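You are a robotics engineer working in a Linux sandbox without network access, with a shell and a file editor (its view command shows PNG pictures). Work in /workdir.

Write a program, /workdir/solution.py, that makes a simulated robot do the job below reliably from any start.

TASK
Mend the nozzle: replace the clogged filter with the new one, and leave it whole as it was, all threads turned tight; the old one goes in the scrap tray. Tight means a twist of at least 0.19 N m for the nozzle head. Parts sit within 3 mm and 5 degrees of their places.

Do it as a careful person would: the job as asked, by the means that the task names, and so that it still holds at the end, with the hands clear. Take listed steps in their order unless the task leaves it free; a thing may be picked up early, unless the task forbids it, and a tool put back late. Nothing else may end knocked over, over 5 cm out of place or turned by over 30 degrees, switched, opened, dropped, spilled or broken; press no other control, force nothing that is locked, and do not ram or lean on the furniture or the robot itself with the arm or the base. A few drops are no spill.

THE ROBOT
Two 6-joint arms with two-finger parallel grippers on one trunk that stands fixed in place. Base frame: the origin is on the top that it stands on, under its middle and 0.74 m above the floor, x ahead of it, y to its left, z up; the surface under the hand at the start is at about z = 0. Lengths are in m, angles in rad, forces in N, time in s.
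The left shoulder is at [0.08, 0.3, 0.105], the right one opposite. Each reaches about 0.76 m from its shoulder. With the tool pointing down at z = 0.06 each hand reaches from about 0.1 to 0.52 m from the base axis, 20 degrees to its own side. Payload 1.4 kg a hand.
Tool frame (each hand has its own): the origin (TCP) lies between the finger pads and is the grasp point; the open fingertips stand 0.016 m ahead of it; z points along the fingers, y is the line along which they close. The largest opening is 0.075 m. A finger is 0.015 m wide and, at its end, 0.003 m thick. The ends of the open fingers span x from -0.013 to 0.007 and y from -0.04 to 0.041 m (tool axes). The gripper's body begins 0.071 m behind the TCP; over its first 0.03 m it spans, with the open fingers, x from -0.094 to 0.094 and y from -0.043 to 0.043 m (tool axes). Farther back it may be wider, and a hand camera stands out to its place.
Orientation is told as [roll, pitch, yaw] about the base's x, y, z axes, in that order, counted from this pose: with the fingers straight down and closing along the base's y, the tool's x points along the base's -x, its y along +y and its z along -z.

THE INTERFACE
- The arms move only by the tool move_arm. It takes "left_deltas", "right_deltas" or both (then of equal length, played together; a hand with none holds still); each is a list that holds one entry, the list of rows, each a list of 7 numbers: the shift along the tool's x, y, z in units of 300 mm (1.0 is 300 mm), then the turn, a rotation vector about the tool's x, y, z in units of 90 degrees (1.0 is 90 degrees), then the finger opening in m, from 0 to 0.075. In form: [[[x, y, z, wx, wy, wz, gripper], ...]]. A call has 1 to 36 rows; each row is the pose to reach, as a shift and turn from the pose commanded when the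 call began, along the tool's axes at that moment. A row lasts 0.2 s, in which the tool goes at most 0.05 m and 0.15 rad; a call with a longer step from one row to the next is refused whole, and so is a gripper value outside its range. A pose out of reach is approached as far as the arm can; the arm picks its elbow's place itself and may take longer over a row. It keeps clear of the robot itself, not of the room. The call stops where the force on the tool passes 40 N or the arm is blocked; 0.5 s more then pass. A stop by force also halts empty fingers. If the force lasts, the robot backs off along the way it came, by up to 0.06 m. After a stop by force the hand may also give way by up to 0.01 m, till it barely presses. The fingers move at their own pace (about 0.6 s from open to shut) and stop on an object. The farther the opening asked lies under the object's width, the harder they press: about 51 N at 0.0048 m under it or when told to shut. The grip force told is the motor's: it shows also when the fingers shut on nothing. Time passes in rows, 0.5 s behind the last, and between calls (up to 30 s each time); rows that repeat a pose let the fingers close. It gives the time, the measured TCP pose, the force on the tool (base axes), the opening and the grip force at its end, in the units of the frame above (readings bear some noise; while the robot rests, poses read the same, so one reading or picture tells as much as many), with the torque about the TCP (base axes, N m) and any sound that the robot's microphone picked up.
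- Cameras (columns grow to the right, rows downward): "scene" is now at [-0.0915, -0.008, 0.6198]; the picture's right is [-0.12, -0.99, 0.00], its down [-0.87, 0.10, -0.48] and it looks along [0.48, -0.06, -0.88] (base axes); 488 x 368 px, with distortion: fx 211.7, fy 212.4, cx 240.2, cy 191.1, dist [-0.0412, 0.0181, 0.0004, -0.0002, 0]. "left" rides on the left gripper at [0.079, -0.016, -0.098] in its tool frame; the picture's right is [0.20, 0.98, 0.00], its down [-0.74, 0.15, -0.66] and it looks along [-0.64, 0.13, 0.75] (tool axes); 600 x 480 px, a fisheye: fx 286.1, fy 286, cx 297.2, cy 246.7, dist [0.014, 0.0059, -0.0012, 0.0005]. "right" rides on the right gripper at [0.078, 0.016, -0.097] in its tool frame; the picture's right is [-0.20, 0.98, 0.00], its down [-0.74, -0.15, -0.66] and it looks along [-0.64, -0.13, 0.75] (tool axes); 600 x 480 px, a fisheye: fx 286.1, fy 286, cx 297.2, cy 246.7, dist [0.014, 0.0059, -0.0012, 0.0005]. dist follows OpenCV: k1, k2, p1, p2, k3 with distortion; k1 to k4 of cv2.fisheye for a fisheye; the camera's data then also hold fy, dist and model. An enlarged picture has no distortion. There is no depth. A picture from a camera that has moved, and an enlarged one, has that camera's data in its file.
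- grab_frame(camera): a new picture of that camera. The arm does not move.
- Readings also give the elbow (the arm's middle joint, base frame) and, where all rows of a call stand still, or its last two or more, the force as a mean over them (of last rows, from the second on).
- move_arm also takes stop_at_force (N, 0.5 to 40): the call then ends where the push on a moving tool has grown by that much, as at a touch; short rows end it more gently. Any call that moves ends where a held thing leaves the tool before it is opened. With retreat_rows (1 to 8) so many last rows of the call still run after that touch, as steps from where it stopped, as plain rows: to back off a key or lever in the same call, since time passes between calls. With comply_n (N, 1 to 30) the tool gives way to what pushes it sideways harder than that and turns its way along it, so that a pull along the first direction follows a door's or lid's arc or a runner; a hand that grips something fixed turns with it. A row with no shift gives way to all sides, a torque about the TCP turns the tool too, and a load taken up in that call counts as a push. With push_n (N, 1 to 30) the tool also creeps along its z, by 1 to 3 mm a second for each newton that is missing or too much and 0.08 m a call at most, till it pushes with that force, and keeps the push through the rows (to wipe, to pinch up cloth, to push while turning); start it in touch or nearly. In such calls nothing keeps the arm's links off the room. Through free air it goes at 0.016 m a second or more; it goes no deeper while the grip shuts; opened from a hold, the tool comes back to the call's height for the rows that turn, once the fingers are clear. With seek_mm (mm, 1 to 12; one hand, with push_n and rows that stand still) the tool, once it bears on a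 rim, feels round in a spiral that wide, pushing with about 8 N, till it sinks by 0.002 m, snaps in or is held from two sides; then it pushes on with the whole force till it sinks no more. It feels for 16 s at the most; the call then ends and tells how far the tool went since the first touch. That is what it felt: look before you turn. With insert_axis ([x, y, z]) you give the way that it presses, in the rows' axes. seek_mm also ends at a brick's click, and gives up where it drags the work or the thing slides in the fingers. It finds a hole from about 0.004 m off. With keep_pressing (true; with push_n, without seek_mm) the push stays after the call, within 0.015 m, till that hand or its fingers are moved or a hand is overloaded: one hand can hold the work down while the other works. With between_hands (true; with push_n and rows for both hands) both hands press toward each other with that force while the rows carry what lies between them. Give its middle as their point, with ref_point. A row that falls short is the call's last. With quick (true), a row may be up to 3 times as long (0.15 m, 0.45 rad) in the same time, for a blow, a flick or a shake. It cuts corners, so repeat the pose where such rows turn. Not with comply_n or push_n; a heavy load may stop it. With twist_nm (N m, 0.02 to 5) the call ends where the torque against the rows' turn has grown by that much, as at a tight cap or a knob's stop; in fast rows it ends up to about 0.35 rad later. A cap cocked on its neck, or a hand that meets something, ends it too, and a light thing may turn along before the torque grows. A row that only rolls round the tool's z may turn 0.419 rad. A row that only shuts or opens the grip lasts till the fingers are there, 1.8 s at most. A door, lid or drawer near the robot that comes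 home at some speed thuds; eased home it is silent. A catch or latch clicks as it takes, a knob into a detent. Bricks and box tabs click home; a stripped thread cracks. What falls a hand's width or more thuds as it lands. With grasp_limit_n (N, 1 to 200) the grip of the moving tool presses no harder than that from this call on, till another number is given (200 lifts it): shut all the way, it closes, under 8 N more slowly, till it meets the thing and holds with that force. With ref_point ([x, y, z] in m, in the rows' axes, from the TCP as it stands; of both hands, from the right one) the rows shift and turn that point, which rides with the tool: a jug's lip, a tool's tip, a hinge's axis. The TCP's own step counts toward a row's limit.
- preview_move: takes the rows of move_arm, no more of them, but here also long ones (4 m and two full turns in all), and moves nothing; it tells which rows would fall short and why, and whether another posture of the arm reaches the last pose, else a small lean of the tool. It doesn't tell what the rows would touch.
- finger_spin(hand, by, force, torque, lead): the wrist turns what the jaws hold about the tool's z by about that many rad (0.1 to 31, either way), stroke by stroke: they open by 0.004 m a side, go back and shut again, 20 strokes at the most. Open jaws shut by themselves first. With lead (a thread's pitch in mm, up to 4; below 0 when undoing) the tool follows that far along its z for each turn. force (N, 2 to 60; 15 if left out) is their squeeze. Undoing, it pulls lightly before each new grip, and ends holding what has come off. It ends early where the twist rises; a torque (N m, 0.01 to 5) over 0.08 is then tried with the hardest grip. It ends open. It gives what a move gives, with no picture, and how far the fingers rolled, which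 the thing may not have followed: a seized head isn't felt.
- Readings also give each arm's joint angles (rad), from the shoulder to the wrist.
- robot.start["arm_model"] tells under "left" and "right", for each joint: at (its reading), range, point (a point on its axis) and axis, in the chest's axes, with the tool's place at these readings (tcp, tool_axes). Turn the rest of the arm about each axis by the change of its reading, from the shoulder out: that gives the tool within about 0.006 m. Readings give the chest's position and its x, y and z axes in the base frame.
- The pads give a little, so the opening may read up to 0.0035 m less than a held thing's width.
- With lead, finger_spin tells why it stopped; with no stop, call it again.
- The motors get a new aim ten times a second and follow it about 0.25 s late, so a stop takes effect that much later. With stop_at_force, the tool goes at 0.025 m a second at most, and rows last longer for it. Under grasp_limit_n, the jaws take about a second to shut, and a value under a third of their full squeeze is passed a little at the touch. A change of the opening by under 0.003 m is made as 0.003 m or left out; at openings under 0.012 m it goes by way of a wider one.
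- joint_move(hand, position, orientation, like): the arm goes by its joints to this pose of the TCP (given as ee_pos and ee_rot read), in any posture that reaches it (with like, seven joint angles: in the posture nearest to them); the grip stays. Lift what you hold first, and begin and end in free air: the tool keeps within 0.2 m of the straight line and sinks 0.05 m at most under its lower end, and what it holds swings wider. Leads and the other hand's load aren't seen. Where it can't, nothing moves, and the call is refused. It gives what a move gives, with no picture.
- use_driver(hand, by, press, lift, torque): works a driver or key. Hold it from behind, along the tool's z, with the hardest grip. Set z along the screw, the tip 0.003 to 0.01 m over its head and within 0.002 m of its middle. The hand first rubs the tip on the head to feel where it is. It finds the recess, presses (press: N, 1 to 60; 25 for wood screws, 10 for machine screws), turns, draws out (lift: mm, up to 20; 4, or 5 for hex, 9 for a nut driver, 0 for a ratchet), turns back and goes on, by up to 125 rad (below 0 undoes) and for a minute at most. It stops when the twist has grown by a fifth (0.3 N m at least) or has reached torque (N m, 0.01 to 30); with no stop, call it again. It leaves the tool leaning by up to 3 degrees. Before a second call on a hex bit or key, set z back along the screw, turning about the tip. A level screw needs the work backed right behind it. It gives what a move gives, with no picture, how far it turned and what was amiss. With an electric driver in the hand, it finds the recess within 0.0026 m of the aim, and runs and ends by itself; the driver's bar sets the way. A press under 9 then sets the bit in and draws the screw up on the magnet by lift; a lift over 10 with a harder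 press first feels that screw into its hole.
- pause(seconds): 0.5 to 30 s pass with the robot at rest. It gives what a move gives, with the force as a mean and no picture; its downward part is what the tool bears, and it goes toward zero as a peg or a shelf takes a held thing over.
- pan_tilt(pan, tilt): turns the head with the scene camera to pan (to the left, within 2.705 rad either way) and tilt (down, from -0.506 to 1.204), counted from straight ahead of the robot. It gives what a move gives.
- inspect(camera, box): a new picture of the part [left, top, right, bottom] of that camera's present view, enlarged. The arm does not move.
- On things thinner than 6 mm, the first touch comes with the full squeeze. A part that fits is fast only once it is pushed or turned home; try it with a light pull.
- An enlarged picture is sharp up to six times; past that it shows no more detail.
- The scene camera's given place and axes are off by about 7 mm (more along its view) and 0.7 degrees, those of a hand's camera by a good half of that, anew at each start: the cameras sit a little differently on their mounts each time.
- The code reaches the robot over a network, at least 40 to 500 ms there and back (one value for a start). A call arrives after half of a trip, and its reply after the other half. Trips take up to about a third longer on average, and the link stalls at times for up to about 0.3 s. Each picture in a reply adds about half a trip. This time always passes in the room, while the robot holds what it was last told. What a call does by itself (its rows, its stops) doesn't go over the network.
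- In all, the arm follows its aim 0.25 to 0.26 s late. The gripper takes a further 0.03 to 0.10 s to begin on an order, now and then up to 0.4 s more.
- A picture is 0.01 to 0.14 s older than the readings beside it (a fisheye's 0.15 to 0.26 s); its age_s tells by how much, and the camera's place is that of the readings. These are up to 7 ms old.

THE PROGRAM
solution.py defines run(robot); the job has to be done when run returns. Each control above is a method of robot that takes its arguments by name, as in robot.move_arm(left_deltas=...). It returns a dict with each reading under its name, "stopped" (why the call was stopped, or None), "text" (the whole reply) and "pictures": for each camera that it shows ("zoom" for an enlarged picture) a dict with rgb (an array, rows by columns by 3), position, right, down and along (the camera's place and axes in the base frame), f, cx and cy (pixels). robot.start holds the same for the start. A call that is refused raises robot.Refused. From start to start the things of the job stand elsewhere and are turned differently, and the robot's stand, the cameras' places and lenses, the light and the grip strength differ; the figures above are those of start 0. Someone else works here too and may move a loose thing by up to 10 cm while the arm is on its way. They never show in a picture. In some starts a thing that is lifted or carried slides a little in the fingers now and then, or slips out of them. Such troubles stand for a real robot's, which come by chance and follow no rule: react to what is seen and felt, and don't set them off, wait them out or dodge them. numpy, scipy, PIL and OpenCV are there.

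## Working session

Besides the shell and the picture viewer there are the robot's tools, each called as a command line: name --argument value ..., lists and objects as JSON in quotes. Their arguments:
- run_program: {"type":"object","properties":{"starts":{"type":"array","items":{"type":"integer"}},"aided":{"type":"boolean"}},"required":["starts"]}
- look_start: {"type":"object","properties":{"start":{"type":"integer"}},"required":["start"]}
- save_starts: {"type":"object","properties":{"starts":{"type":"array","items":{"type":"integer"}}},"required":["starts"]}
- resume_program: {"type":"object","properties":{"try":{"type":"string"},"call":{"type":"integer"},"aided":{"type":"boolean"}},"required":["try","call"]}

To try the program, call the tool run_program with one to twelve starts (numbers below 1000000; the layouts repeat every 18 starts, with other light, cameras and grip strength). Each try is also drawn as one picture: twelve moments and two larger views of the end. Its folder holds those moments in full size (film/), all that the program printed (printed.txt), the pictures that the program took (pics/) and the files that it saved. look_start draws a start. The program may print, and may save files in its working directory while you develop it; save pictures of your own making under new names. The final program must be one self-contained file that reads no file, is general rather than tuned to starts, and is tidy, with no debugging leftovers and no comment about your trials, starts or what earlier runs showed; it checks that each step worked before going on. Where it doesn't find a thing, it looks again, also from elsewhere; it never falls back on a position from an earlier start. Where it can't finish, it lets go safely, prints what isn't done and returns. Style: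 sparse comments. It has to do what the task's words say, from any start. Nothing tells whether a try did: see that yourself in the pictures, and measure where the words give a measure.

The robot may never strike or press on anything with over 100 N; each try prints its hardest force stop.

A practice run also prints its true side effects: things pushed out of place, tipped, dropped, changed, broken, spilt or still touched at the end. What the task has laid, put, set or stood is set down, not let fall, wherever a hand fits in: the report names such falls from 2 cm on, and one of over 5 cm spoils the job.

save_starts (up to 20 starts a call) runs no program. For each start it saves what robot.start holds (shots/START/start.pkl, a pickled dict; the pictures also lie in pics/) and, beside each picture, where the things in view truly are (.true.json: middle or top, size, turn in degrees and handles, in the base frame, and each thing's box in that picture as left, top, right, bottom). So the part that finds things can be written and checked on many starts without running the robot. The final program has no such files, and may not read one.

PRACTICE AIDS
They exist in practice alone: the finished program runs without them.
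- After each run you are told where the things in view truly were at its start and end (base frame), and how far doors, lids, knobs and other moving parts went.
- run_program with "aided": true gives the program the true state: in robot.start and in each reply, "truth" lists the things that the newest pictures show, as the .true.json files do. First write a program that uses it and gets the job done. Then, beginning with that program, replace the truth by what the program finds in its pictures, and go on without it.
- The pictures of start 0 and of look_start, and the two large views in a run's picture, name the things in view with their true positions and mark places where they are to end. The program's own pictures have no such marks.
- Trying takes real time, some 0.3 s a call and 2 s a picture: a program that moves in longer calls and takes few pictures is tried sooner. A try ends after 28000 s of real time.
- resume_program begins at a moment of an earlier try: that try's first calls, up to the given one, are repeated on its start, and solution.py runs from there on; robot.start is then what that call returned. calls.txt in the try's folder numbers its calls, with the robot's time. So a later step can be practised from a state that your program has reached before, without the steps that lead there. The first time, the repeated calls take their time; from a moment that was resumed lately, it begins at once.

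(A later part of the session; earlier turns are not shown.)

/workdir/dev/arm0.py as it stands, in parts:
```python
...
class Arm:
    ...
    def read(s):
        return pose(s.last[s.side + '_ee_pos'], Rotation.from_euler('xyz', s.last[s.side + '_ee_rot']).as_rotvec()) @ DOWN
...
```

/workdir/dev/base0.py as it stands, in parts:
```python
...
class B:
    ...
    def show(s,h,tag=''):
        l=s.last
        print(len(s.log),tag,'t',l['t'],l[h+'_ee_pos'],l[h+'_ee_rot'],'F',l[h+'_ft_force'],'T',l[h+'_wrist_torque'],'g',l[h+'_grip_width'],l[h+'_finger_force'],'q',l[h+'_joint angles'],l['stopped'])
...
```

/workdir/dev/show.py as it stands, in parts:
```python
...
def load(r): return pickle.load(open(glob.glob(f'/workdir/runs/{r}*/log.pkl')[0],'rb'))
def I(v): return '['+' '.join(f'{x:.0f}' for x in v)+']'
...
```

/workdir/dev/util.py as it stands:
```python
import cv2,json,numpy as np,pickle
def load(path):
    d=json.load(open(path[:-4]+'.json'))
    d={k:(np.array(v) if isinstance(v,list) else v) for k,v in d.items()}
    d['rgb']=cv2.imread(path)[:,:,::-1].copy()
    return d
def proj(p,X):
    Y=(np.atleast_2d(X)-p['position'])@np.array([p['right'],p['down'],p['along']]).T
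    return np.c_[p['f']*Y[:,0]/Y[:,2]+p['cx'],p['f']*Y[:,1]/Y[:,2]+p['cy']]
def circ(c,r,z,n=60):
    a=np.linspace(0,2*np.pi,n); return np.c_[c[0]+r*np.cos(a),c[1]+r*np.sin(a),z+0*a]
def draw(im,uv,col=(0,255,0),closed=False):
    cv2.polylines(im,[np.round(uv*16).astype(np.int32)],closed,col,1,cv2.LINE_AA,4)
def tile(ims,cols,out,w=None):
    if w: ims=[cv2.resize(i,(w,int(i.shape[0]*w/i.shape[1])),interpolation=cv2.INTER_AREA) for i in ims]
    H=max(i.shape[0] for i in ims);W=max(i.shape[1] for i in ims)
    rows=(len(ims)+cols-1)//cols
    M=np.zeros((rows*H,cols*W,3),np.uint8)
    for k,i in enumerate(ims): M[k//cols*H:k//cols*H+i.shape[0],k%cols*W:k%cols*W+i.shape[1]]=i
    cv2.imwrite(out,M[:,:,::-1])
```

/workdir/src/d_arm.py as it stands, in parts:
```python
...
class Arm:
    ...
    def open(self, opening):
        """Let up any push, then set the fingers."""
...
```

```bash
cd /workdir && cat src/h_* dev/tail.py dev/drop.py; cat dev/pics.py dev/mc.py dev/steps.py dev/show.py dev/last.py dev/qual.py
```

```text
STROKE = 1.75  # half the wrist's turn in one stroke
TIGHT = .29  # twist beyond that of free running, with a margin for the joints' friction


class Job(Handler):
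    """Works out from the state of the bench what is to be done next, and does it."""

    def __init__(self, robot):
        super().__init__(robot)
        self.terminal = None  # which way the band's terminal pointed at first, in the nozzle's frame
        self.threaded, self.tight, self.aligned = True, False, False

    def round_head(self, start, end, rise=0.):
        """Joint angles that turn the left hand about the nozzle's axis."""
        bearing = self.left.bearing(self.nozzle[:3, 3]) - heading(self.nozzle[:3, 0])
        height = self.head.seat + self.head.play + self.head.grip - .002
        return [self.left.reach(self.nozzle @ grasp_pose((height + done * rise) * UP, bearing + start + done * (end - start)))
                for done in np.linspace(0, 1, int(abs(end - start) / .125) + 2)]

    def regrip(self, angle, force=200):
        """Open the fingers round the head, turn the hand to this angle and grip it there."""
        arm = self.left
        arm.open(.058)
        arm.follow(self.round_head(wrap(heading(arm.target[:3, 1]) - np.pi / 2 - arm.bearing(self.nozzle[:3, 3])), angle))
        arm.settle(arm.target, .002)
        self.grip(arm, self.head, force)

    def unscrew(self):
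        arm, head = self.left, self.head
        self.tight = False
        for stroke in range(16):
            self.regrip(-STROKE)
            arm.follow(self.round_head(-STROKE, STROKE, .001))
            self.threaded = self.threaded and stroke < 3
            head.place = self.nozzle @ pose((head.seat + head.play) * UP, (heading(arm.tool[:3, 1]) - np.pi / 2) * UP)
            if not self.threaded and self.pull(arm, head):
                return True
        return False

    def screw_in(self):
        """Turn the head in strokes; wherever it resists, go on in small steps till the twist is well over what is asked."""
        arm, running = self.left, [.1]
        self.threaded = True
        for stroke in range(24):
            self.regrip(STROKE, 36 if stroke < 16 else 200)
            twists = [0.]
            for angle in STROKE - np.arange(1, 16) * .06:
                arm.follow(self.round_head(angle, angle)[-1:])
                twists.append(arm.twist - np.median(running))
                if np.mean(twists[-2:]) > TIGHT:
                    return True
                if len(twists) > 3 and np.mean(twists[-3:]) < .05:
                    break
            if not arm.follow(self.round_head(angle, -STROKE, -.004), twist_nm=.17):
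                running.append(arm.twist)
        return False

    def tighten(self):
        arm, head = self.left, self.head
        if not self.approach(arm, head):
            raise Trouble('the hand has no room at the nozzle head')
        stopped = self.screw_in()
        self.release(arm, head, .068)
        self.tight = stopped and head in self.stack and (inv(self.nozzle) @ head.place)[2, 3] < head.seat + .0025
        if not self.tight:
            self.stack = [part for part in self.stack if part is not head]
            raise Trouble('the nozzle head does not screw home')

    def take(self, arm, part, goals):
        """Take a part up so that it can go to one of the goals; False if this arm cannot."""
        if not self.approach(arm, part, goals):
            return False
        if part is self.head and part in self.stack:
            free = self.unscrew()
        else:
            self.grip(arm, part)
            free = self.pull(arm, part)
        if not free:
            raise Trouble(f'the {part.name} does not come free')
        return True

    def park(self, part, user):
        """Stand a part on a free place for its next user; failing that, lay it so that it can be stood up."""
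        for upright in (True, False):
            for arm in self.arms:
                goals = self.places(part, arm, user, upright)
                if self.take(arm, part, goals):
                    self.set_down(arm, goals)
                    return
        self.forget(part)
        raise Trouble(f'no hand can take the {part.name}')

    def tray_places(self, arm, *inwards):
        middle = apply(self.tray.place, .004 * UP)
        fans = [arm.fan(pose(middle - inward * toward(arm.bearing(middle)))) for inward in inwards]
        return fans + [[T @ self.old.lying for T in fan] for fan in fans]

    def scrap(self):
        for arm in self.arms:
            if self.take(arm, self.old, self.tray_places(arm, .005)):
                self.overlook(arm, self.tray.middle())
                if not self.see(arm, self.tray, [self.tray.place], .03):
                    self.find(self.tray)
                self.set_down(arm, self.tray_places(arm, .005, .018, .03))
                return
        self.park(self.old, self.right)

    def scrapped(self):
        if self.tray.place is None or self.old.place is None:
            return False
        points = apply(inv(self.tray.place) @ self.old.place, self.old.points)
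        return abs(points.mean(0)[:2]).max() < .05 and points[:, 2].min() < .024

    def mount(self, part):
        arm, upright = self.left, tilt(part.place) < .3
        seat = self.nozzle @ pose((part.seat + part.play) * UP)
        goals = [arm.fan(seat)]
        if part is self.band:
            goals.insert(0, [spun(seat, self.terminal)])
            if upright and norm(part.middle() - arm.base) < .45:
                self.see_terminal(arm)
        if upright and self.take(arm, part, goals):
            self.insert(arm, goals)
        else:
            self.park(part, arm)

    def terminal_heading(self):
        self.bring_in(self.left)
        self.see_terminal(self.left)
        return heading((inv(self.nozzle) @ self.band.place)[:3, 0])

    def note_terminal(self):
        self.terminal = self.terminal_heading()

    def align_band(self):
        """Turn the band on the nozzle till its terminal points as it did."""
        arm, band = self.left, self.band
        turn = np.clip(wrap(self.terminal - self.terminal_heading()), -1, 1)
        self.aligned = abs(turn) < .035
        if not self.aligned:
            if not self.approach(arm, band, [[spun(band.place, turn)]]):
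                raise Trouble('the hand has no room to turn the heater band')
            self.grip(arm, band)
            held = inv(arm.tool) @ band.place
            arm.settle(spun(band.place, turn) @ inv(held), .002)
            self.note(band, arm.tool @ held)
            self.release(arm, band, WIDE)

    def next_step(self):
        """The step that is due, with its arguments; None when the job is done."""
        for thing in self.things:
            if thing.place is None:
                return self.find, thing
        if self.terminal is None:
            return self.note_terminal,
        wanted = [self.new, self.head] + [self.band] * bool(self.tight)
        cocked = [part for part in self.parts if part not in self.stack and self.over_nozzle(part.middle())]
        if cocked or self.stack != wanted[:len(self.stack)]:
            part = (cocked or self.stack)[-1]
            return (self.scrap,) if part is self.old else (self.park, part, self.left)
        if not self.scrapped():
            return self.scrap,
        if self.stack != wanted:
            return self.mount, wanted[len(self.stack)]
        if not self.tight:
            return self.tighten,
        return None if self.aligned else (self.align_band,)

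    def attempt(self, step, *arguments):
        try:
            step(*arguments)
        except (Trouble, self.robot.Refused) as trouble:
            print(f'Trouble: {trouble}.')
            return False
        return True

    def mend(self):
        troubles = 0
        for _ in range(50):
            step = self.next_step()
            if step is None or troubles > 12:
                break
            if not self.attempt(*step):
                troubles += 1
                if not any(self.attempt(self.withdraw) for _ in range(4)):
                    break
        for arm in self.arms:
            self.attempt(self.rest, arm)
        for done, task in ((self.scrapped(), 'the clogged filter is not in the scrap tray'),
                           (self.new in self.stack, 'the new filter is not in the nozzle'),
                           (self.tight, 'the nozzle head is not screwed tight'),
                           (self.aligned and self.band in self.stack, 'the heater band is not back as it was')):
            if not done:
                print(f'Not done: {task}.')


def run(robot):
    Job(robot).mend()


import pickle as _pk, time as _tm, traceback as _tb, sys as _sys
_LOG = []; _STEPS = []
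def _stack():
    f = _sys._getframe(2); o = []
    while f and len(o) < 9:
        o.append(f.f_code.co_name); f = f.f_back
    return [x for x in o if not x.startswith(('_', '<'))]
class _Robot:
    def __init__(s, r): s._r = r; s.start = r.start; s.Refused = r.Refused; s.n = 0; s.t = 0
    def __getattr__(s, k):
        def call(**a):
            r = getattr(s._r, k)(**a); s.n += 1; s.t = r.get('t', s.t)
            e = {x: y for x, y in r.items() if x not in ('pictures', 'text') and not x.startswith('chest')}
            e['sound'] = [l for l in r['text'].split('\n') if 'sound' in l]
            if e['sound']: print('SOUND', s.n, e['sound'][0][-60:])
            _LOG.append(dict(kind=k, n=s.n, args={x: y for x, y in a.items() if 'deltas' not in x}, reply=e, stack=_stack()))
            return r
        return call
_init, _fit = View.__init__, View.fit
def _i(s, picture, *a, **k):
    _init(s, picture, *a, **k)
    if isinstance(s, Plan): return
    s._pic = {x: y for x, y in picture.items() if x != 'rgb'}
    s._pic['jpg'] = cv2.imencode('.jpg', picture['rgb'], [1, 97, cv2.IMWRITE_JPEG_SAMPLING_FACTOR, cv2.IMWRITE_JPEG_SAMPLING_FACTOR_444])[1]
    if _LOG and _LOG[-1]['kind'] in ('inspect', 'grab_frame') and 'pic' not in _LOG[-1]: s._e = _LOG[-1]; s._e.update(pic=s._pic, camera=s.camera, masks=s.masks, fits=[])
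def _f(s, model, T, *a, **k):
    r = _fit(s, model, T, *a, **k)
    if hasattr(s, '_e'): s._e['fits'].append(dict(solids=model(apply(inv(r[0]), s.camera[:3, 3])), guess=T, T=r[0], q=r[1], camera=s.camera, masks=s.masks, name=model.__qualname__, stack=_stack()))
    return r
View.__init__, View.fit = _i, _f
_send = Arm.send
def _se(s, *a, **k):
    goal = s.aim
    try: return _send(s, *a, **k)
    finally: _LOG[-1].update(goal=s.forward(goal), tool=s.tool, held=s.held if s.load else None, load=s.load and s.load.name, side=s.side, qgoal=goal, q=s.joints, sag=s.sag, command=s.command, offsets=s.offsets)
Arm.send = _se
_attempt = Job.attempt
def _at(s, step, *a):
    n, c = s.robot.n, _tm.process_time(); name = step.__name__ + ''.join(' ' + x.name for x in a if hasattr(x, 'name'))
    places = {t.name: t.place for t in s.things}
    try:
        ok = _attempt(s, step, *a)
        if not ok: print('  at', s.robot.n, name)
        return ok
    finally: _STEPS.append(dict(name=name, n0=n, n1=s.robot.n, t=s.robot.t, cpu=_tm.process_time() - c, places=places, clutter=s.clutter.astype('f4'), stack=[p.name for p in s.stack], terminal=s.terminal))
Job.attempt = _at
_cand = Finder.candidates
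def _ca(s, plan, thing):
    r = _cand(s, plan, thing); _LOG[-1].setdefault('cands', []).append((thing.name, r, sorted([q for q, T in plan.ranked])[::-1][:1]))
    return r
Finder.candidates = _ca
_run = run
def run(robot):
    t = _tm.process_time(); r = _Robot(robot)
    try: _run(r)
    except Exception: print(_tb.format_exc()[-900:])
    print('calls', r.n, 'steps', len(_STEPS), 'cpu', round(_tm.process_time() - t))
    _pk.dump(dict(log=_LOG, steps=_STEPS, start=robot.start), open('log.pkl', 'wb'))


_P = .5
_send2, _plan = Arm.send, {}
def _sd(s, commands, **k):
    if 'rng' not in _plan: _plan['rng'] = np.random.default_rng(int(s.robot.start['pictures']['scene']['rgb'].sum()))
    rng, st = _plan['rng'], _stack()
    if s.load and 'withdraw' not in st:
        key = (s.load.name, 'mount' in _plan['step'])
        if key not in _plan: _plan[key] = rng.choice(['lift', 'travel', 'travel', 'line_up']) if rng.random() < _P else None
        if _plan[key] and (_plan[key] in st or _plan[key] == 'line_up' and 'set_down' in st and 'settle' in st):
            _plan[key] = None
            path = s.sweep([s.command] + commands); part = s.load
            _send2(s, path[:rng.integers(len(path)) + 1]); s.aim = s.joints
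            print('DROP', s.robot.n, part.name, ((s.tool @ s.held)[:3, 3] * 1000).round().astype(int))
            s.load, s.opening = None, min(s.width + .012, WIDE); _send2(s, [s.command]); s.load, s.opening = part, 0.
            return _send2(s, [s.command])
    return _send2(s, commands, **k)
Arm.send = _sd
_at2 = Job.attempt
def _ad(s, step, *a):
    _plan['step'] = step.__name__
    return _at2(s, step, *a)
Job.attempt = _ad
exec(open('/workdir/dev/lib.py').read())
def logof(r): return pickle.load(open(glob.glob(f'/workdir/runs/{r}*/log.pkl')[0],'rb'))
def viewof(e,camera=None,masks=None):
    p=dict(e['pic']); p['rgb']=cv2.imdecode(p['jpg'],1); return View(p,e['camera'] if camera is None else camera,e['masks'] if masks is None else masks)
def drawn(e):
    im=bright(viewof(e).rgb); best={}
    for f in e['fits']:
        if f['name'] not in best or f['q']>best[f['name']]['q']: best[f['name']]=f
    for f in list(best.values())[-1:]: im=overlay(viewof(e,f['camera'],f['masks']),lambda eye:f['solids'],f['T'],im)
    cv2.putText(im,f"{e['n']} "+' '.join(f"{k[:4]} {f['q']:.2f}" for k,f in best.items()),(4,24),0,.8,(255,255,0),2); return im
if __name__=='__main__':
    ims=[]
    for a in sys.argv[3:]:
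        r,ns=a.split(':'); D=logof(r)
        for part in ns.split(','):
            lo,hi=(int(x) for x in (part.split('-')*2)[:2])
            ims+=[drawn(e) for e in D['log'] if lo<=e['n']<=hi and 'pic' in e]
    tile(ims,int(sys.argv[1]),'/workdir/m1.png',int(sys.argv[2])); print(len(ims))
exec(open('/workdir/dev/lib.py').read())
import time
def job(r,k=4):
    D=pickle.load(open(glob.glob(f'/workdir/runs/{r}*/log.pkl')[0],'rb'))
    class R: start=D['start']
    J=Job(R); s=D['steps'][k]
    for t in J.things: t.place=s['places'][t.name]
    J.clutter=s['clutter'].astype(float)
    for a in J.arms:
        b=.8*np.sign(a.base[1]); q=a.solve(grasp_pose(a.base+.2*toward(b)+.16*UP,b,.1)); a.reading=dict(a.reading); v=np.zeros(7); v[JOINTS]=q; a.reading[a.side+'_joint angles']=v; a.aim=a.command=q
    class P: spots=TABLE
    J.plan=P
    return J
def can(J,part):
    for upright in (True,False):
        for arm in J.arms:
            goals=J.places(part,arm,J.left,upright)
            c=J.easiest(arm,part,J.grasps(part,part.place),lambda held:J.landing(arm,part,held,goals))
            if c: return arm.side[0]+'UL'[not upright]
    return '--'
if __name__=='__main__':
    J=job(sys.argv[1]); part=getattr(J,sys.argv[2]); rng=np.random.default_rng(0)
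    J.stack=[p for p in J.stack if J.parts.index(p)<J.parts.index(part) and part not in (J.old,J.new)]
    for p,o in ((J.band,(0,.2,0)),(J.head,(.1,.15,0))):
        if p not in J.stack: p.place=pose(J.nozzle[:3,3]+o)
    if J.old not in J.stack: J.old.place=pose(J.tray.place[:3,3])
    import collections; C=collections.defaultdict(list); t0=time.time()
    while time.time()-t0<float(sys.argv[3]):
        xy=J.nozzle[:2,3]+rng.normal(0,.09,2)
        T=pose((*xy,0),rng.uniform(-np.pi,np.pi)*UP)@(part.lying if len(sys.argv)<5 else pose())
        if xy[0]<.03: continue
        ob=J.obstacles(J.left,part); d=ob.query(apply(T,part.points))[0].min()
        if d<.003 or (abs(apply(inv(J.nozzle),part.middle(T)))[:2]<(.045,.065)).all(): continue
        part.place=T; t=time.time(); r=can(J,part); C[min(int(d/.012),4)].append(r)
    for k in sorted(C): print(sys.argv[2],k*12,'mm',dict(collections.Counter(C[k])))
exec(open('/workdir/dev/show.py').read().split("if __name__")[0])
for r in sys.argv[1:]:
    D=load(r); print(r)
    for s in D['steps']:
        print(f"  {s['n0']}-{s['n1']} t{s['t']:.0f} cpu{s['cpu']:.0f}",s['name'],[x[:4] for x in s['stack']],{k[:4]+k[-2:]:(None if v is None else (v[:3,3]*1000).round().astype(int).tolist()+[round(tilt(v),2)]) for k,v in s['places'].items() if k.split()[-1] in s['name']},'' if s['terminal'] is None else round(s['terminal'],3))
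import sys,pickle,glob,numpy as np
np.set_printoptions(precision=1,suppress=True,linewidth=220)
exec(open('/workdir/src/a_geometry.py').read())
def load(r): return pickle.load(open(glob.glob(f'/workdir/runs/{r}*/log.pkl')[0],'rb'))
def I(v): return '['+' '.join(f'{x:.0f}' for x in v)+']'
def F(v): return '['+' '.join(f'{x:.1f}' for x in v)+']'
if __name__=='__main__':
    D=load(sys.argv[1]); a,b=(int(x) for x in sys.argv[2:4]); held=None
    for e in D['log']:
        if 'tool' in e: held=e['held']
        if not a<=e['n']<=b: continue
        r=e['reply']; st='<'.join([x for x in e['stack'] if x not in('follow','send','straight','call','mend','run','look','attempt','nozzle_from')][:2])
        if 'tool' in e:
            s=e['side']; g=gap(e['goal'],e['tool'])*1000
            print(e['n'],s[0],st,I(e['tool'][:3,3]*1000),'e',F(g[:3]),I(g[3:]),'F',I(r[s+'_ft_force']),'w',round(r[s+'_grip_width']*1000,1),('foot'+F((e['tool']@held)[:3,3]*1000)) if held is not None else '',(r['stopped'] or '')[:90])
        else:
            o=''
            if e.get('fits'):
                f=max(e['fits'],key=lambda f:f['q']); T=f['T']@held if 'see_load' in e['stack'] and held is not None else f['T']
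                o=f"{f['name'][:6]} {f['q']:.2f} {F(T[:3,3]*1000)} up{I(T[:2,2]*1000)} yaw{np.degrees(heading(T[:3,0])):.0f}"
            print(e['n'],st,o,*[f"| {I(np.array(t['centre'])*1000)} y{t['yaw']} t{t['tilt']}" for t in r.get('truth',[]) if t['name'] in sys.argv[4:] and 'centre' in t])
exec(open('/workdir/dev/pics.py').read().split("if __name__=='__main__':\n    ims")[0])
def planat(D,n):
    L=[e for e in D['log'] if e['n']<=n and 'survey' in e['stack'] and e['kind']=='inspect'][-12:]
    return Plan([viewof(e) for e in L],(abs(TABLE[..., :2] - (.2, 0)) < (.14, .24)).all(2))
if __name__=='__main__':
    ims=[]
    for a in sys.argv[3:]:
        r,n=(a+':9999').split(':')[:2]; p=planat(logof(r),int(n)); im=bright(p.rgb.astype(np.uint8))[60:620,:800].copy(); cv2.putText(im,a[4:],(4,30),0,1,(255,255,0),2); ims.append(im)
    tile(ims,int(sys.argv[1]),'/workdir/m1.png',int(sys.argv[2]))
exec(open('/workdir/dev/show.py').read().split("if __name__")[0])
import collections,os
S=collections.defaultdict(list)
H=dict(filter=.05,head_m=.0654,band_m=.0443,tray_m=.03)
NM=dict(filter=('filter','clogged filter'),head_m=('nozzle head',),band_m=('heater band',),tray_m=('scrap tray',))
for p in sorted(sum((glob.glob(f'/workdir/runs/{a}*/log.pkl') for a in sys.argv[1:]),[])):
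    r=p.split('/')[-2]; D=pickle.load(open(p,'rb'))
    for e in D['log']:
        if not e.get('fits'): continue
        f=max(e['fits'],key=lambda f:f['q']); k=f['name'][:6]; st=[x for x in e['stack'] if x not in('call','look','see','nozzle_from')]
        if 'see_load' in st: S['load',st[1]].append((f['q'],r,e['n'])); continue
        if k not in H: S[k,st[0]].append((f['q'],r,e['n'])); continue
        mid=apply(f['T'],H[k]/2*UP); tr=[t for t in e['reply'].get('truth',[]) if t['name'] in NM[k] and 'centre' in t]
        d=[norm(mid-t['centre']) for t in tr]; i=np.argmin(d) if d else None
        ok=bool(d) and d[i]<.024 and (k=='tray_m' or abs(min(np.degrees(tilt(f['T'])),180-np.degrees(tilt(f['T'])))-min(tr[i]['tilt'],180-tr[i]['tilt']))<12)
        S[(tr[i]['name'][:4] if ok and k=='filter' else k),'doubt' if st[0]!='confirm' else 'conf','noz' if mid[2]>.06 else 'tab',ok].append((f['q'],r,e['n']))
for k in sorted(S,key=str):
    v=sorted(S[k],reverse=k[-1] is False); print(k,len(v),'med %.2f'%v[len(v)//2][0],' '.join(f"{q:.2f}({r[1:3]}/{r[9:]}:{n})" for q,r,n in v[:4]))
```

```bash
cd /workdir && python dev/qual.py 021 022 2>&1 | cut -c1-170; cat dev/lib.py | head -40; nproc; ls runs | tr '\n' ' '
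```

```text
('band_m', 'conf', 'noz', np.True_) 97 med 0.67 0.60(22/31:433) 0.62(22/26:40) 0.62(21/30:40) 0.62(21/30:436)
('band_m', 'conf', 'tab', np.False_) 12 med 0.24 0.15(22/21:67) 0.15(21/19:423) 0.21(22/28:558) 0.22(22/28:662)
('band_m', 'conf', 'tab', np.True_) 67 med 0.98 0.27(22/31:67) 0.56(22/23:60) 0.95(22/31:387) 0.95(21/21:383)
('band_m', 'doubt', 'noz', np.False_) 18 med 0.24 0.21(22/21:71) 0.22(22/26:54) 0.23(22/28:537) 0.23(22/33:409)
('band_m', 'doubt', 'noz', np.True_) 18 med 0.68 0.64(21/30:440) 0.64(21/23:410) 0.66(22/23:33) 0.66(21/20:33)
('band_m', 'doubt', 'tab', np.False_) 22 med 0.72 0.57(22/18:70) 0.63(22/28:414) 0.63(22/28:527) 0.64(22/28:605)
('band_m', 'doubt', 'tab', np.True_) 23 med 0.96 0.95(21/21:384) 0.95(21/30:371) 0.95(21/20:341) 0.96(21/27:367)
('clog', 'conf', 'noz', np.True_) 40 med 0.94 0.77(21/24:133) 0.80(22/28:139) 0.82(22/31:166) 0.87(21/23:137)
('clog', 'conf', 'tab', np.True_) 33 med 0.82 0.36(22/20:792) 0.46(22/20:232) 0.51(22/20:789) 0.56(22/20:716)
('clog', 'doubt', 'tab', np.True_) 30 med 0.87 0.67(21/25:247) 0.76(21/19:221) 0.80(22/28:180) 0.82(22/33:198)
('filt', 'conf', 'noz', np.True_) 14 med 0.90 0.81(21/47:220) 0.83(22/28:217) 0.83(21/30:217) 0.83(21/26:198)
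('filt', 'conf', 'tab', np.True_) 43 med 0.88 0.36(22/21:267) 0.47(22/21:444) 0.62(22/23:268) 0.63(21/23:164)
('filt', 'doubt', 'noz', np.True_) 2 med 0.95 0.81(22/31:218) 0.95(22/32:204)
('filt', 'doubt', 'tab', np.True_) 25 med 0.93 0.71(21/23:29) 0.81(22/21:441) 0.84(22/21:228) 0.84(21/24:29)
('filter', 'conf', 'noz', np.False_) 5 med 0.60 0.50(21/19:190) 0.59(21/19:188) 0.60(21/19:195) 0.61(21/19:186)
('filter', 'conf', 'tab', np.False_) 3 med 0.48 0.33(22/20:765) 0.48(21/19:177) 0.55(22/20:762)
('filter', 'doubt', 'noz', np.False_) 40 med 0.61 0.49(21/25:224) 0.51(21/34:187) 0.56(22/20:770) 0.57(22/21:314)
('filter', 'doubt', 'tab', np.False_) 281 med 0.56 0.38(22/34:457) 0.38(22/34:626) 0.39(22/34:275) 0.40(21/25:284)
('finger', 'calibrate_mount') 33 med 0.96 0.51(22/20:188) 0.59(22/28:419) 0.72(22/23:152) 0.80(22/26:167)
('head_m', 'conf', 'noz', np.True_) 105 med 0.88 0.46(22/18:97) 0.53(22/18:86) 0.56(22/18:91) 0.57(22/18:76)
('head_m', 'conf', 'tab', np.False_) 1 med 0.16 0.16(21/22:231)
('head_m', 'conf', 'tab', np.True_) 51 med 0.87 0.75(21/24:201) 0.78(22/28:135) 0.80(22/28:253) 0.81(22/28:220)
('head_m', 'doubt', 'noz', np.False_) 43 med 0.41 0.33(22/18:516) 0.33(22/18:238) 0.34(22/18:582) 0.36(22/18:174)
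('head_m', 'doubt', 'noz', np.True_) 2 med 0.88 0.46(22/18:101) 0.88(22/33:125)
('head_m', 'doubt', 'tab', np.False_) 215 med 0.36 0.17(22/18:142) 0.19(22/18:267) 0.19(22/18:340) 0.20(22/18:140)
('head_m', 'doubt', 'tab', np.True_) 28 med 0.74 0.45(22/23:548) 0.46(22/23:514) 0.47(22/23:578) 0.49(22/23:236)
('load', 'carry') 102 med 0.87 0.60(22/20:220) 0.67(21/24:170) 0.69(22/33:172) 0.75(22/21:253)
('load', 'lift') 116 med 0.87 0.54(21/47:180) 0.57(22/20:216) 0.70(22/21:251) 0.73(21/24:168)
('load', 'line_up') 126 med 0.86 0.72(21/47:185) 0.74(21/47:189) 0.75(21/47:204) 0.76(21/24:229)
('nozzle', 'calibrate_joints') 90 med 0.80 0.48(21/30:23) 0.51(21/34:25) 0.65(22/32:251) 0.66(22/18:123)
('nozzle', 'see_nozzle') 489 med 0.82 0.61(21/25:141) 0.65(21/22:312) 0.66(22/18:515) 0.67(21/24:31)
('termin', 'see_terminal') 22 med 0.84 0.66(21/30:33) 0.67(21/23:33) 0.69(21/27:33) 0.70(21/25:544)
('tray_m', 'doubt', 'tab', True) 41 med 0.87 0.60(21/22:155) 0.71(21/25:155) 0.73(22/23:253) 0.75(22/32:166)
import sys,glob,pickle,json
sys.path.insert(0,'/workdir/dev')
from util import load,draw,tile
import util
from scipy.spatial.transform import Rotation
exec(''.join(open(f).read() for f in sorted(glob.glob('/workdir/src/[a-z]_*.py'))))
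def bright(im): return np.clip(im*(150/max(np.median(im),1)),0,255).astype(np.uint8)
def overlay(v,model,T,im=None):
    im=bright(v.rgb) if im is None else im
    X,n,c=v.outline(model,T)
    if len(X)==0: return im
    uv=v.pixels(apply(T,X)); off,g=v.edges(uv,n,c,2)
    for p,ok in zip(uv,(abs(off)<1.2)&(g>.012)): cv2.circle(im,tuple(np.round(p*16).astype(int)),13,(0,255,0) if ok else (255,0,0),-1,cv2.LINE_AA,4)
    return im
def ba(items,P,free,reaches,prior=.003):
    """items: view, model(P), T, optional group (shared pose correction), sigma"""
    groups=sorted({it.setdefault('group',id(it)) for it in items},key=str); m=len(free); P0=dict(P)
    X0={g:np.zeros(6) for g in groups}
    for it in items: it.setdefault('T0',it['T']); X0[it['group']]=gap(np.eye(4),inv(it['T0'])@it['T'])
    for reach in reaches:
        N=m+6*len(groups); H=np.zeros((N,N)); G=np.zeros(N)
        for it in items:
            v=it['view']; a=m+6*groups.index(it['group']); x=X0[it['group']]; T=it['T0']@pose(x[:3],x[3:])
            eye=apply(inv(T),v.camera[:3,3]); S=it['model'](P,eye); X,n,c=v.outline(lambda e:S,T)
            if len(X)<5: continue
            # derivative of each point by the dimensions: from the two corners of its side
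            V=np.vstack([s[0] for s in S]); dV=np.array([(np.vstack([s[0] for s in it['model']({**P,k:P[k]+1e-4},eye)])-V)/1e-4 for k in free])
            A=[];B=[];o=0
            for s in S:
                i=cv2.convexHull(v.pixels(apply(T,s[0])).astype(np.float32),returnPoints=False)[:,0]+o; o+=len(s[0])
                if s[1] is not None: A+=list(i);B+=list(np.roll(i,-1))
            A=np.array(A);B=np.array(B); D=V[B]-V[A]; t=np.clip(((X[:,None]-V[A])*D).sum(2)/((D*D).sum(1)+1e-18),0,1)
            j=norm(V[A]+t[...,None]*D-X[:,None],axis=2).argmin(1); t=t[np.arange(len(X)),j][:,None]
            dX=dV[:,A[j]]*(1-t)+dV[:,B[j]]*t if m else []
            f=lambda T,X:(v.pixels(apply(T,X))*n).sum(1); b=f(T,X)
            off,g=v.edges(v.pixels(apply(T,X)),n,c,reach); r=-off
            w=np.clip(g/.03,0,1)**2/(1+(r/max(1,reach/2.5))**2)**2/4
            J=np.zeros((len(X),N))
            for k in range(m): J[:,k]=(f(T,X+1e-5*dX[k])-b)/1e-5
            for k,e in enumerate(np.eye(6)*1e-5): J[:,a+k]=(f(it['T0']@pose((x+e)[:3],(x+e)[3:]),X)-b)/1e-5
2
002_start1 003_start2 004_start2 005_start2 006_start2 007_start2 008_start2 009_start2 010_start2 011_start0 011_start1 011_start10 011_start3 011_start4 011_start5 011_start7 011_start9 012_start2 013_start2 014_start2 015_start2 016_start18 016_start19 016_start22 016_start24 016_start29 016_start30 016_start34 016_start35 017_start18 017_start22 017_start29 018_start18 018_start19 018_start29 018_start35 019_start18 019_start19 019_start29 019_start35 020_start19 021_start19 021_start20 021_start21 021_start22 021_start23 021_start24 021_start25 021_start26 021_start27 021_start30 021_start34 021_start47 022_start18 022_start20 022_start21 022_start23 022_start26 022_start28 022_start31 022_start32 022_start33 022_start34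 
```

```bash
cd /workdir && for r in runs/022*/; do echo $r $(grep -h -E "DROP" $r/printed.txt | tr '\n' ' '); done; python - <<'E'
import pickle,glob
D=pickle.load(open(glob.glob('runs/022_start18/log.pkl')[0],'rb'))
for t in D['start']['truth']: print(t)
E
```

```text
runs/022_start18/ DROP 46 heater band [316 139 143]
runs/022_start20/ DROP 46 heater band [296 263 137] DROP 133 nozzle head [139 74 12] DROP 159 clogged filter [282 63 126] DROP 687 new filter [321 32 52]
runs/022_start21/ DROP 48 heater band [296 260 28] DROP 149 nozzle head [126 70 13] DROP 203 new filter [292 51 98]
runs/022_start23/ DROP 48 heater band [297 308 13] DROP 120 nozzle head [282 211 113]
runs/022_start26/ DROP 46 heater band [298 359 139] DROP 130 nozzle head [335 229 124]
runs/022_start28/ DROP 123 nozzle head [262 459 12] DROP 152 clogged filter [378 -16 136] DROP 390 heater band [291 356 96]
runs/022_start31/ DROP 48 heater band [294 264 25] DROP 209 new filter [322 107 83] DROP 354 heater band [287 264 41]
runs/022_start32/ DROP 44 heater band [316 110 102] DROP 195 new filter [317 109 87] DROP 218 nozzle head [319 108 103]
runs/022_start33/ DROP 116 nozzle head [310 207 109] DROP 173 clogged filter [403 36 31] DROP 401 heater band [292 359 139]
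runs/022_start34/ DROP 149 clogged filter [ 185 -148 135]
{'name': 'filter', 'centre': [0.23, 0.07, 0.025], 'size': [0.02, 0.02, 0.05], 'yaw': 25.0, 'tilt': 0, 'foot_top_z': [0.0, 0.05]}
{'name': 'heater band', 'centre': [0.319, 0.105, 0.084], 'size': [0.049, 0.056, 0.044], 'yaw': -90.0, 'tilt': 0, 'foot_top_z': [0.062, 0.106]}
{'name': 'nozzle head', 'centre': [0.315, 0.105, 0.107], 'size': [0.04, 0.04, 0.066], 'yaw': -90.0, 'tilt': 0, 'foot_top_z': [0.074, 0.14]}
{'name': 'scrap tray', 'top': [0.276, -0.158, 0.004], 'size': [0.104, 0.104], 'yaw': -76.0}
{'name': 'cup rail', 'centre': [0.4, -0.47, 0.032], 'size': [0.13, 0.02, 0.063], 'yaw': -90.0, 'tilt': 0, 'foot_top_z': [0.0, 0.063]}
{'name': 'scrap tray', 'centre': [0.276, -0.158, 0.015], 'size': [0.11, 0.11, 0.03], 'yaw': -76.0, 'tilt': 0, 'foot_top_z': [0.0, 0.03]}
{'name': 'cup rail', 'centre': [0.33, -0.47, 0.032], 'size': [0.13, 0.02, 0.063], 'yaw': -90.0, 'tilt': 0, 'foot_top_z': [0.0, 0.063]}
{'name': 'thumb nut', 'centre': [0.26, -0.435, 0.008], 'size': [0.024, 0.024, 0.015], 'yaw': -90.0, 'tilt': 0, 'foot_top_z': [0.0, 0.015]}
{'name': 'nozzle leaflet', 'centre': [0.513, 0.086, 0.133], 'size': [0.42, 0.193, 0.265], 'yaw': -85.0, 'tilt': 0, 'foot_top_z': [0.0, 0.265]}
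{'name': 'thumb nut', 'centre': [0.26, -0.505, 0.008], 'size': [0.024, 0.024, 0.015], 'yaw': -90.0, 'tilt': 0, 'foot_top_z': [0.0, 0.015]}
{'name': 'filter block', 'centre': [0.285, -0.035, 0.009], 'size': [0.05, 0.05, 0.018], 'yaw': -90.0, 'tilt': 0, 'foot_top_z': [0.0, 0.018]}
{'name': 'gripper leaflet', 'centre': [0.639, -0.665, 0.133], 'size': [0.42, 0.193, 0.265], 'yaw': -90.0, 'tilt': 0, 'foot_top_z': [0.0, 0.265]}
```

```bash
cd /workdir && cat > dev/final.py <<'E'
exec(open('/workdir/dev/show.py').read().split("if __name__")[0])
import os
# where each part truly lay, each time that changed, as seen in surveys
for p in sorted(sum((glob.glob(f'/workdir/runs/{a}*/log.pkl') for a in sys.argv[1:]),[])):
    D=pickle.load(open(p,'rb')); seen={}; out=[]
    for e in D['log']:
        for t in e['reply'].get('truth',[]):
            if t['name'] in('filter','clogged filter','nozzle head','heater band') and 'centre' in t and t['tilt']>8 and t['tilt']<172 and 'see_load' not in e['stack'] and 'find' in e['stack']+['find']*('look_closer' in e['stack'] or 'survey' in e['stack']):
                c=np.array(t['centre'])
                if t['name'] not in seen or norm(c-seen[t['name']])>.006: out.append(f"{e['n']}:{t['name'][:4]}{I(c*1000)}t{t['tilt']:.0f}")
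                seen[t['name']]=c
    if out: print(p.split('/')[-2],' '.join(out))
E
python dev/final.py 02
```

```text
021_start19 179:clog[307 -159 14]t90
021_start25 221:clog[291 -284 14]t90
021_start34 184:filt[68 14 10]t90
022_start18 51:heat[331 118 135]t45 116:heat[326 109 123]t25
022_start20 164:clog[282 -71 10]t90 234:clog[287 -205 14]t90 693:filt[275 -24 10]t90
022_start21 209:filt[367 15 10]t90 269:filt[380 186 10]t90
022_start23 126:nozz[298 244 18]t114
022_start26 135:nozz[392 535 19]t115
022_start28 157:clog[382 -37 14]t90 395:heat[270 409 23]t90
022_start32 224:nozz[319 -17 20]t90
022_start34 154:clog[168 -228 14]t90
```

```bash
cd /workdir && python dev/last.py 3 520 022_start20:330 022_start23:200 022_start34:300 022_start21:330 022_start32:330 022_start28:410
```

```text
(no output)
```

View /workdir/m1.png

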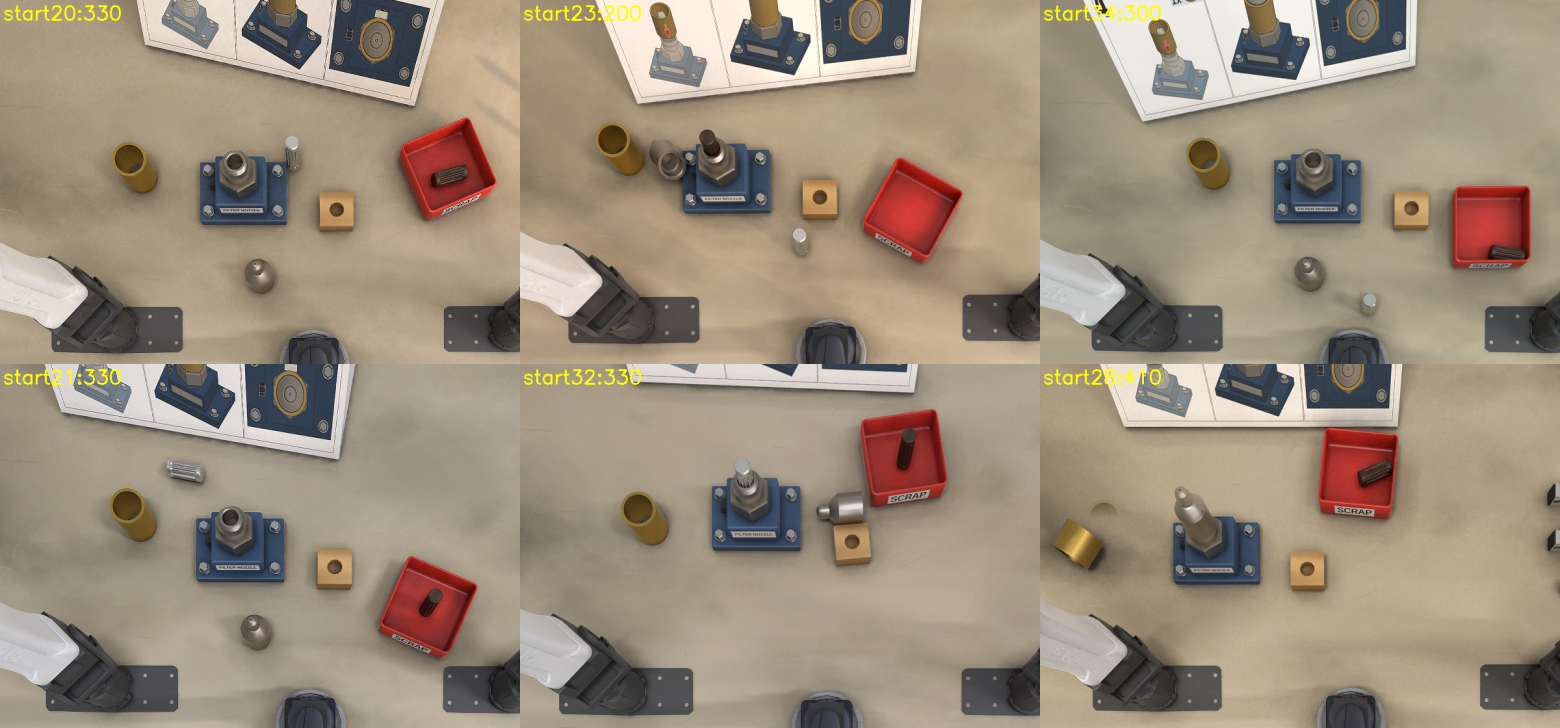

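```bash
cd /workdir && python dev/show.py 022_start21 262 272 filter | cut -c1-200; python dev/show.py 022_start34 150 215 'clogged filter' | grep -v ' [lr] ' | grep -v survey | cut -c1-160; python dev/pics.py 4 390 022_start21:267,441,444 022_start20:232,765,792 022_start23:236,514
```

```text
262 l open<release [370 209 22] e [-0.3 -0.6 1.1] [0 0 -2] F [-0 -0 -0] w 19.2  
263 l open<release [371 209 22] e [-0.1 0.0 1.1] [0 0 0] F [-1 -1 0] w 48.1  
264 l release<set_down [371 209 55] e [0.6 -0.3 1.2] [-2 -5 0] F [1 -1 -3] w 48.1  
265 see<confirm filter 0.78 [360.5 165.9 10.1] up[171 985] yaw49 | [380 186 10] y-10.0 t90
266 l travel<approach [371 215 53] e [1.8 1.4 -1.9] [10 -14 -4] F [0 -0 2] w 48.1  
267 see<confirm filter 0.36 [362.5 173.4 7.8] up[170 985] yaw-100 | [380 186 10] y-10.0 t90
268 l withdraw [374 215 169] e [3.7 0.9 -1.2] [3 -11 -3] F [-2 -1 -2] w 48.1  
269 l travel<overlook [255 106 190] e [2.2 -2.7 1.6] [-9 -8 -0] F [1 -1 -0] w 48.1  
270 l open<overlook [255 106 190] e [1.7 -2.8 2.4] [-10 -11 -0] F [1 -1 -1] w 75.0  
271 see_nozzle<see nozzle 0.77 [253.0 106.5 0.3] up[-1 2] yaw0 | [380 186 10] y-10.0 t90
272 see<find_at_nozzle filter 0.63 [254.9 101.1 63.9] up[-263 271] yaw2 | [380 186 10] y-10.0 t90
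156 see_nozzle<see nozzle 0.81 [252.7 53.4 -0.1] up[2 2] yaw0
157 see<find_at_nozzle filter 0.64 [251.4 54.0 56.5] up[-143 136] yaw1
173 see<look_closer filter 0.56 [99.7 65.5 8.2] up[968 250] yaw15 | [168 -228 14] y-9.0 t90
175 see<look_closer filter 0.53 [114.8 82.3 14.1] up[-5 -1000] yaw90 | [168 -228 14] y-9.0 t90
177 see<look_closer filter 0.68 [245.5 -161.0 -0.7] up[-1000 -8] yaw-180 | [168 -228 14] y-9.0 t90
179 see<look_closer filter 0.71 [258.1 -153.4 -5.4] up[17 -1000] yaw-90 | [168 -228 14] y-9.0 t90
181 plans<find  | [168 -228 14] y-9.0 t90
184 calibrate_mount<bring_in finger 0.92 [4.5 -2.2 -4.9] up[0 -0] yaw-0 | [168 -228 14] y-9.0 t90
187 calibrate_joints<bring_in nozzle 0.87 [265.1 55.7 -0.4] up[11 -5] yaw2 | [168 -228 14] y-9.0 t90
189 calibrate_joints<bring_in nozzle 0.86 [263.6 57.9 0.8] up[15 -8] yaw2 | [168 -228 14] y-9.0 t90
191 calibrate_joints<bring_in nozzle 0.80 [261.8 55.2 0.7] up[26 -9] yaw2 | [168 -228 14] y-9.0 t90
193 see<look_closer filter 0.50 [368.5 -497.7 -4.1] up[-264 965] yaw-75 | [168 -228 14] y-9.0 t90
195 see<look_closer filter 0.55 [330.8 -504.0 0.6] up[-15 1000] yaw-90 | [168 -228 14] y-9.0 t90
198 plans<find  | [168 -228 14] y-9.0 t90
200 see<look_closer filter 0.53 [290.5 188.7 15.1] up[-689 706] yaw2 | [168 -228 14] y-9.0 t90
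202 see<look_closer filter 0.60 [284.0 248.8 5.8] up[707 -705] yaw135 | [168 -228 14] y-9.0 t90
204 see<look_closer filter 0.60 [473.2 -47.8 4.0] up[-177 984] yaw103 | [168 -228 14] y-9.0 t90
206 see<look_closer filter 0.61 [458.4 -17.3 10.0] up[169 -985] yaw-77 | [168 -228 14] y-9.0 t90
208 plans<find  | [168 -228 14] y-9.0 t90
210 plans<find  | [168 -228 14] y-9.0 t90
212 see<look_closer filter 0.58 [422.8 361.4 41.7] up[-952 -162] yaw1 | [168 -228 14] y-9.0 t90
214 see<look_closer filter 0.62 [423.7 342.8 10.3] up[-969 247] yaw-15 | [168 -228 14] y-9.0 t90
8
```

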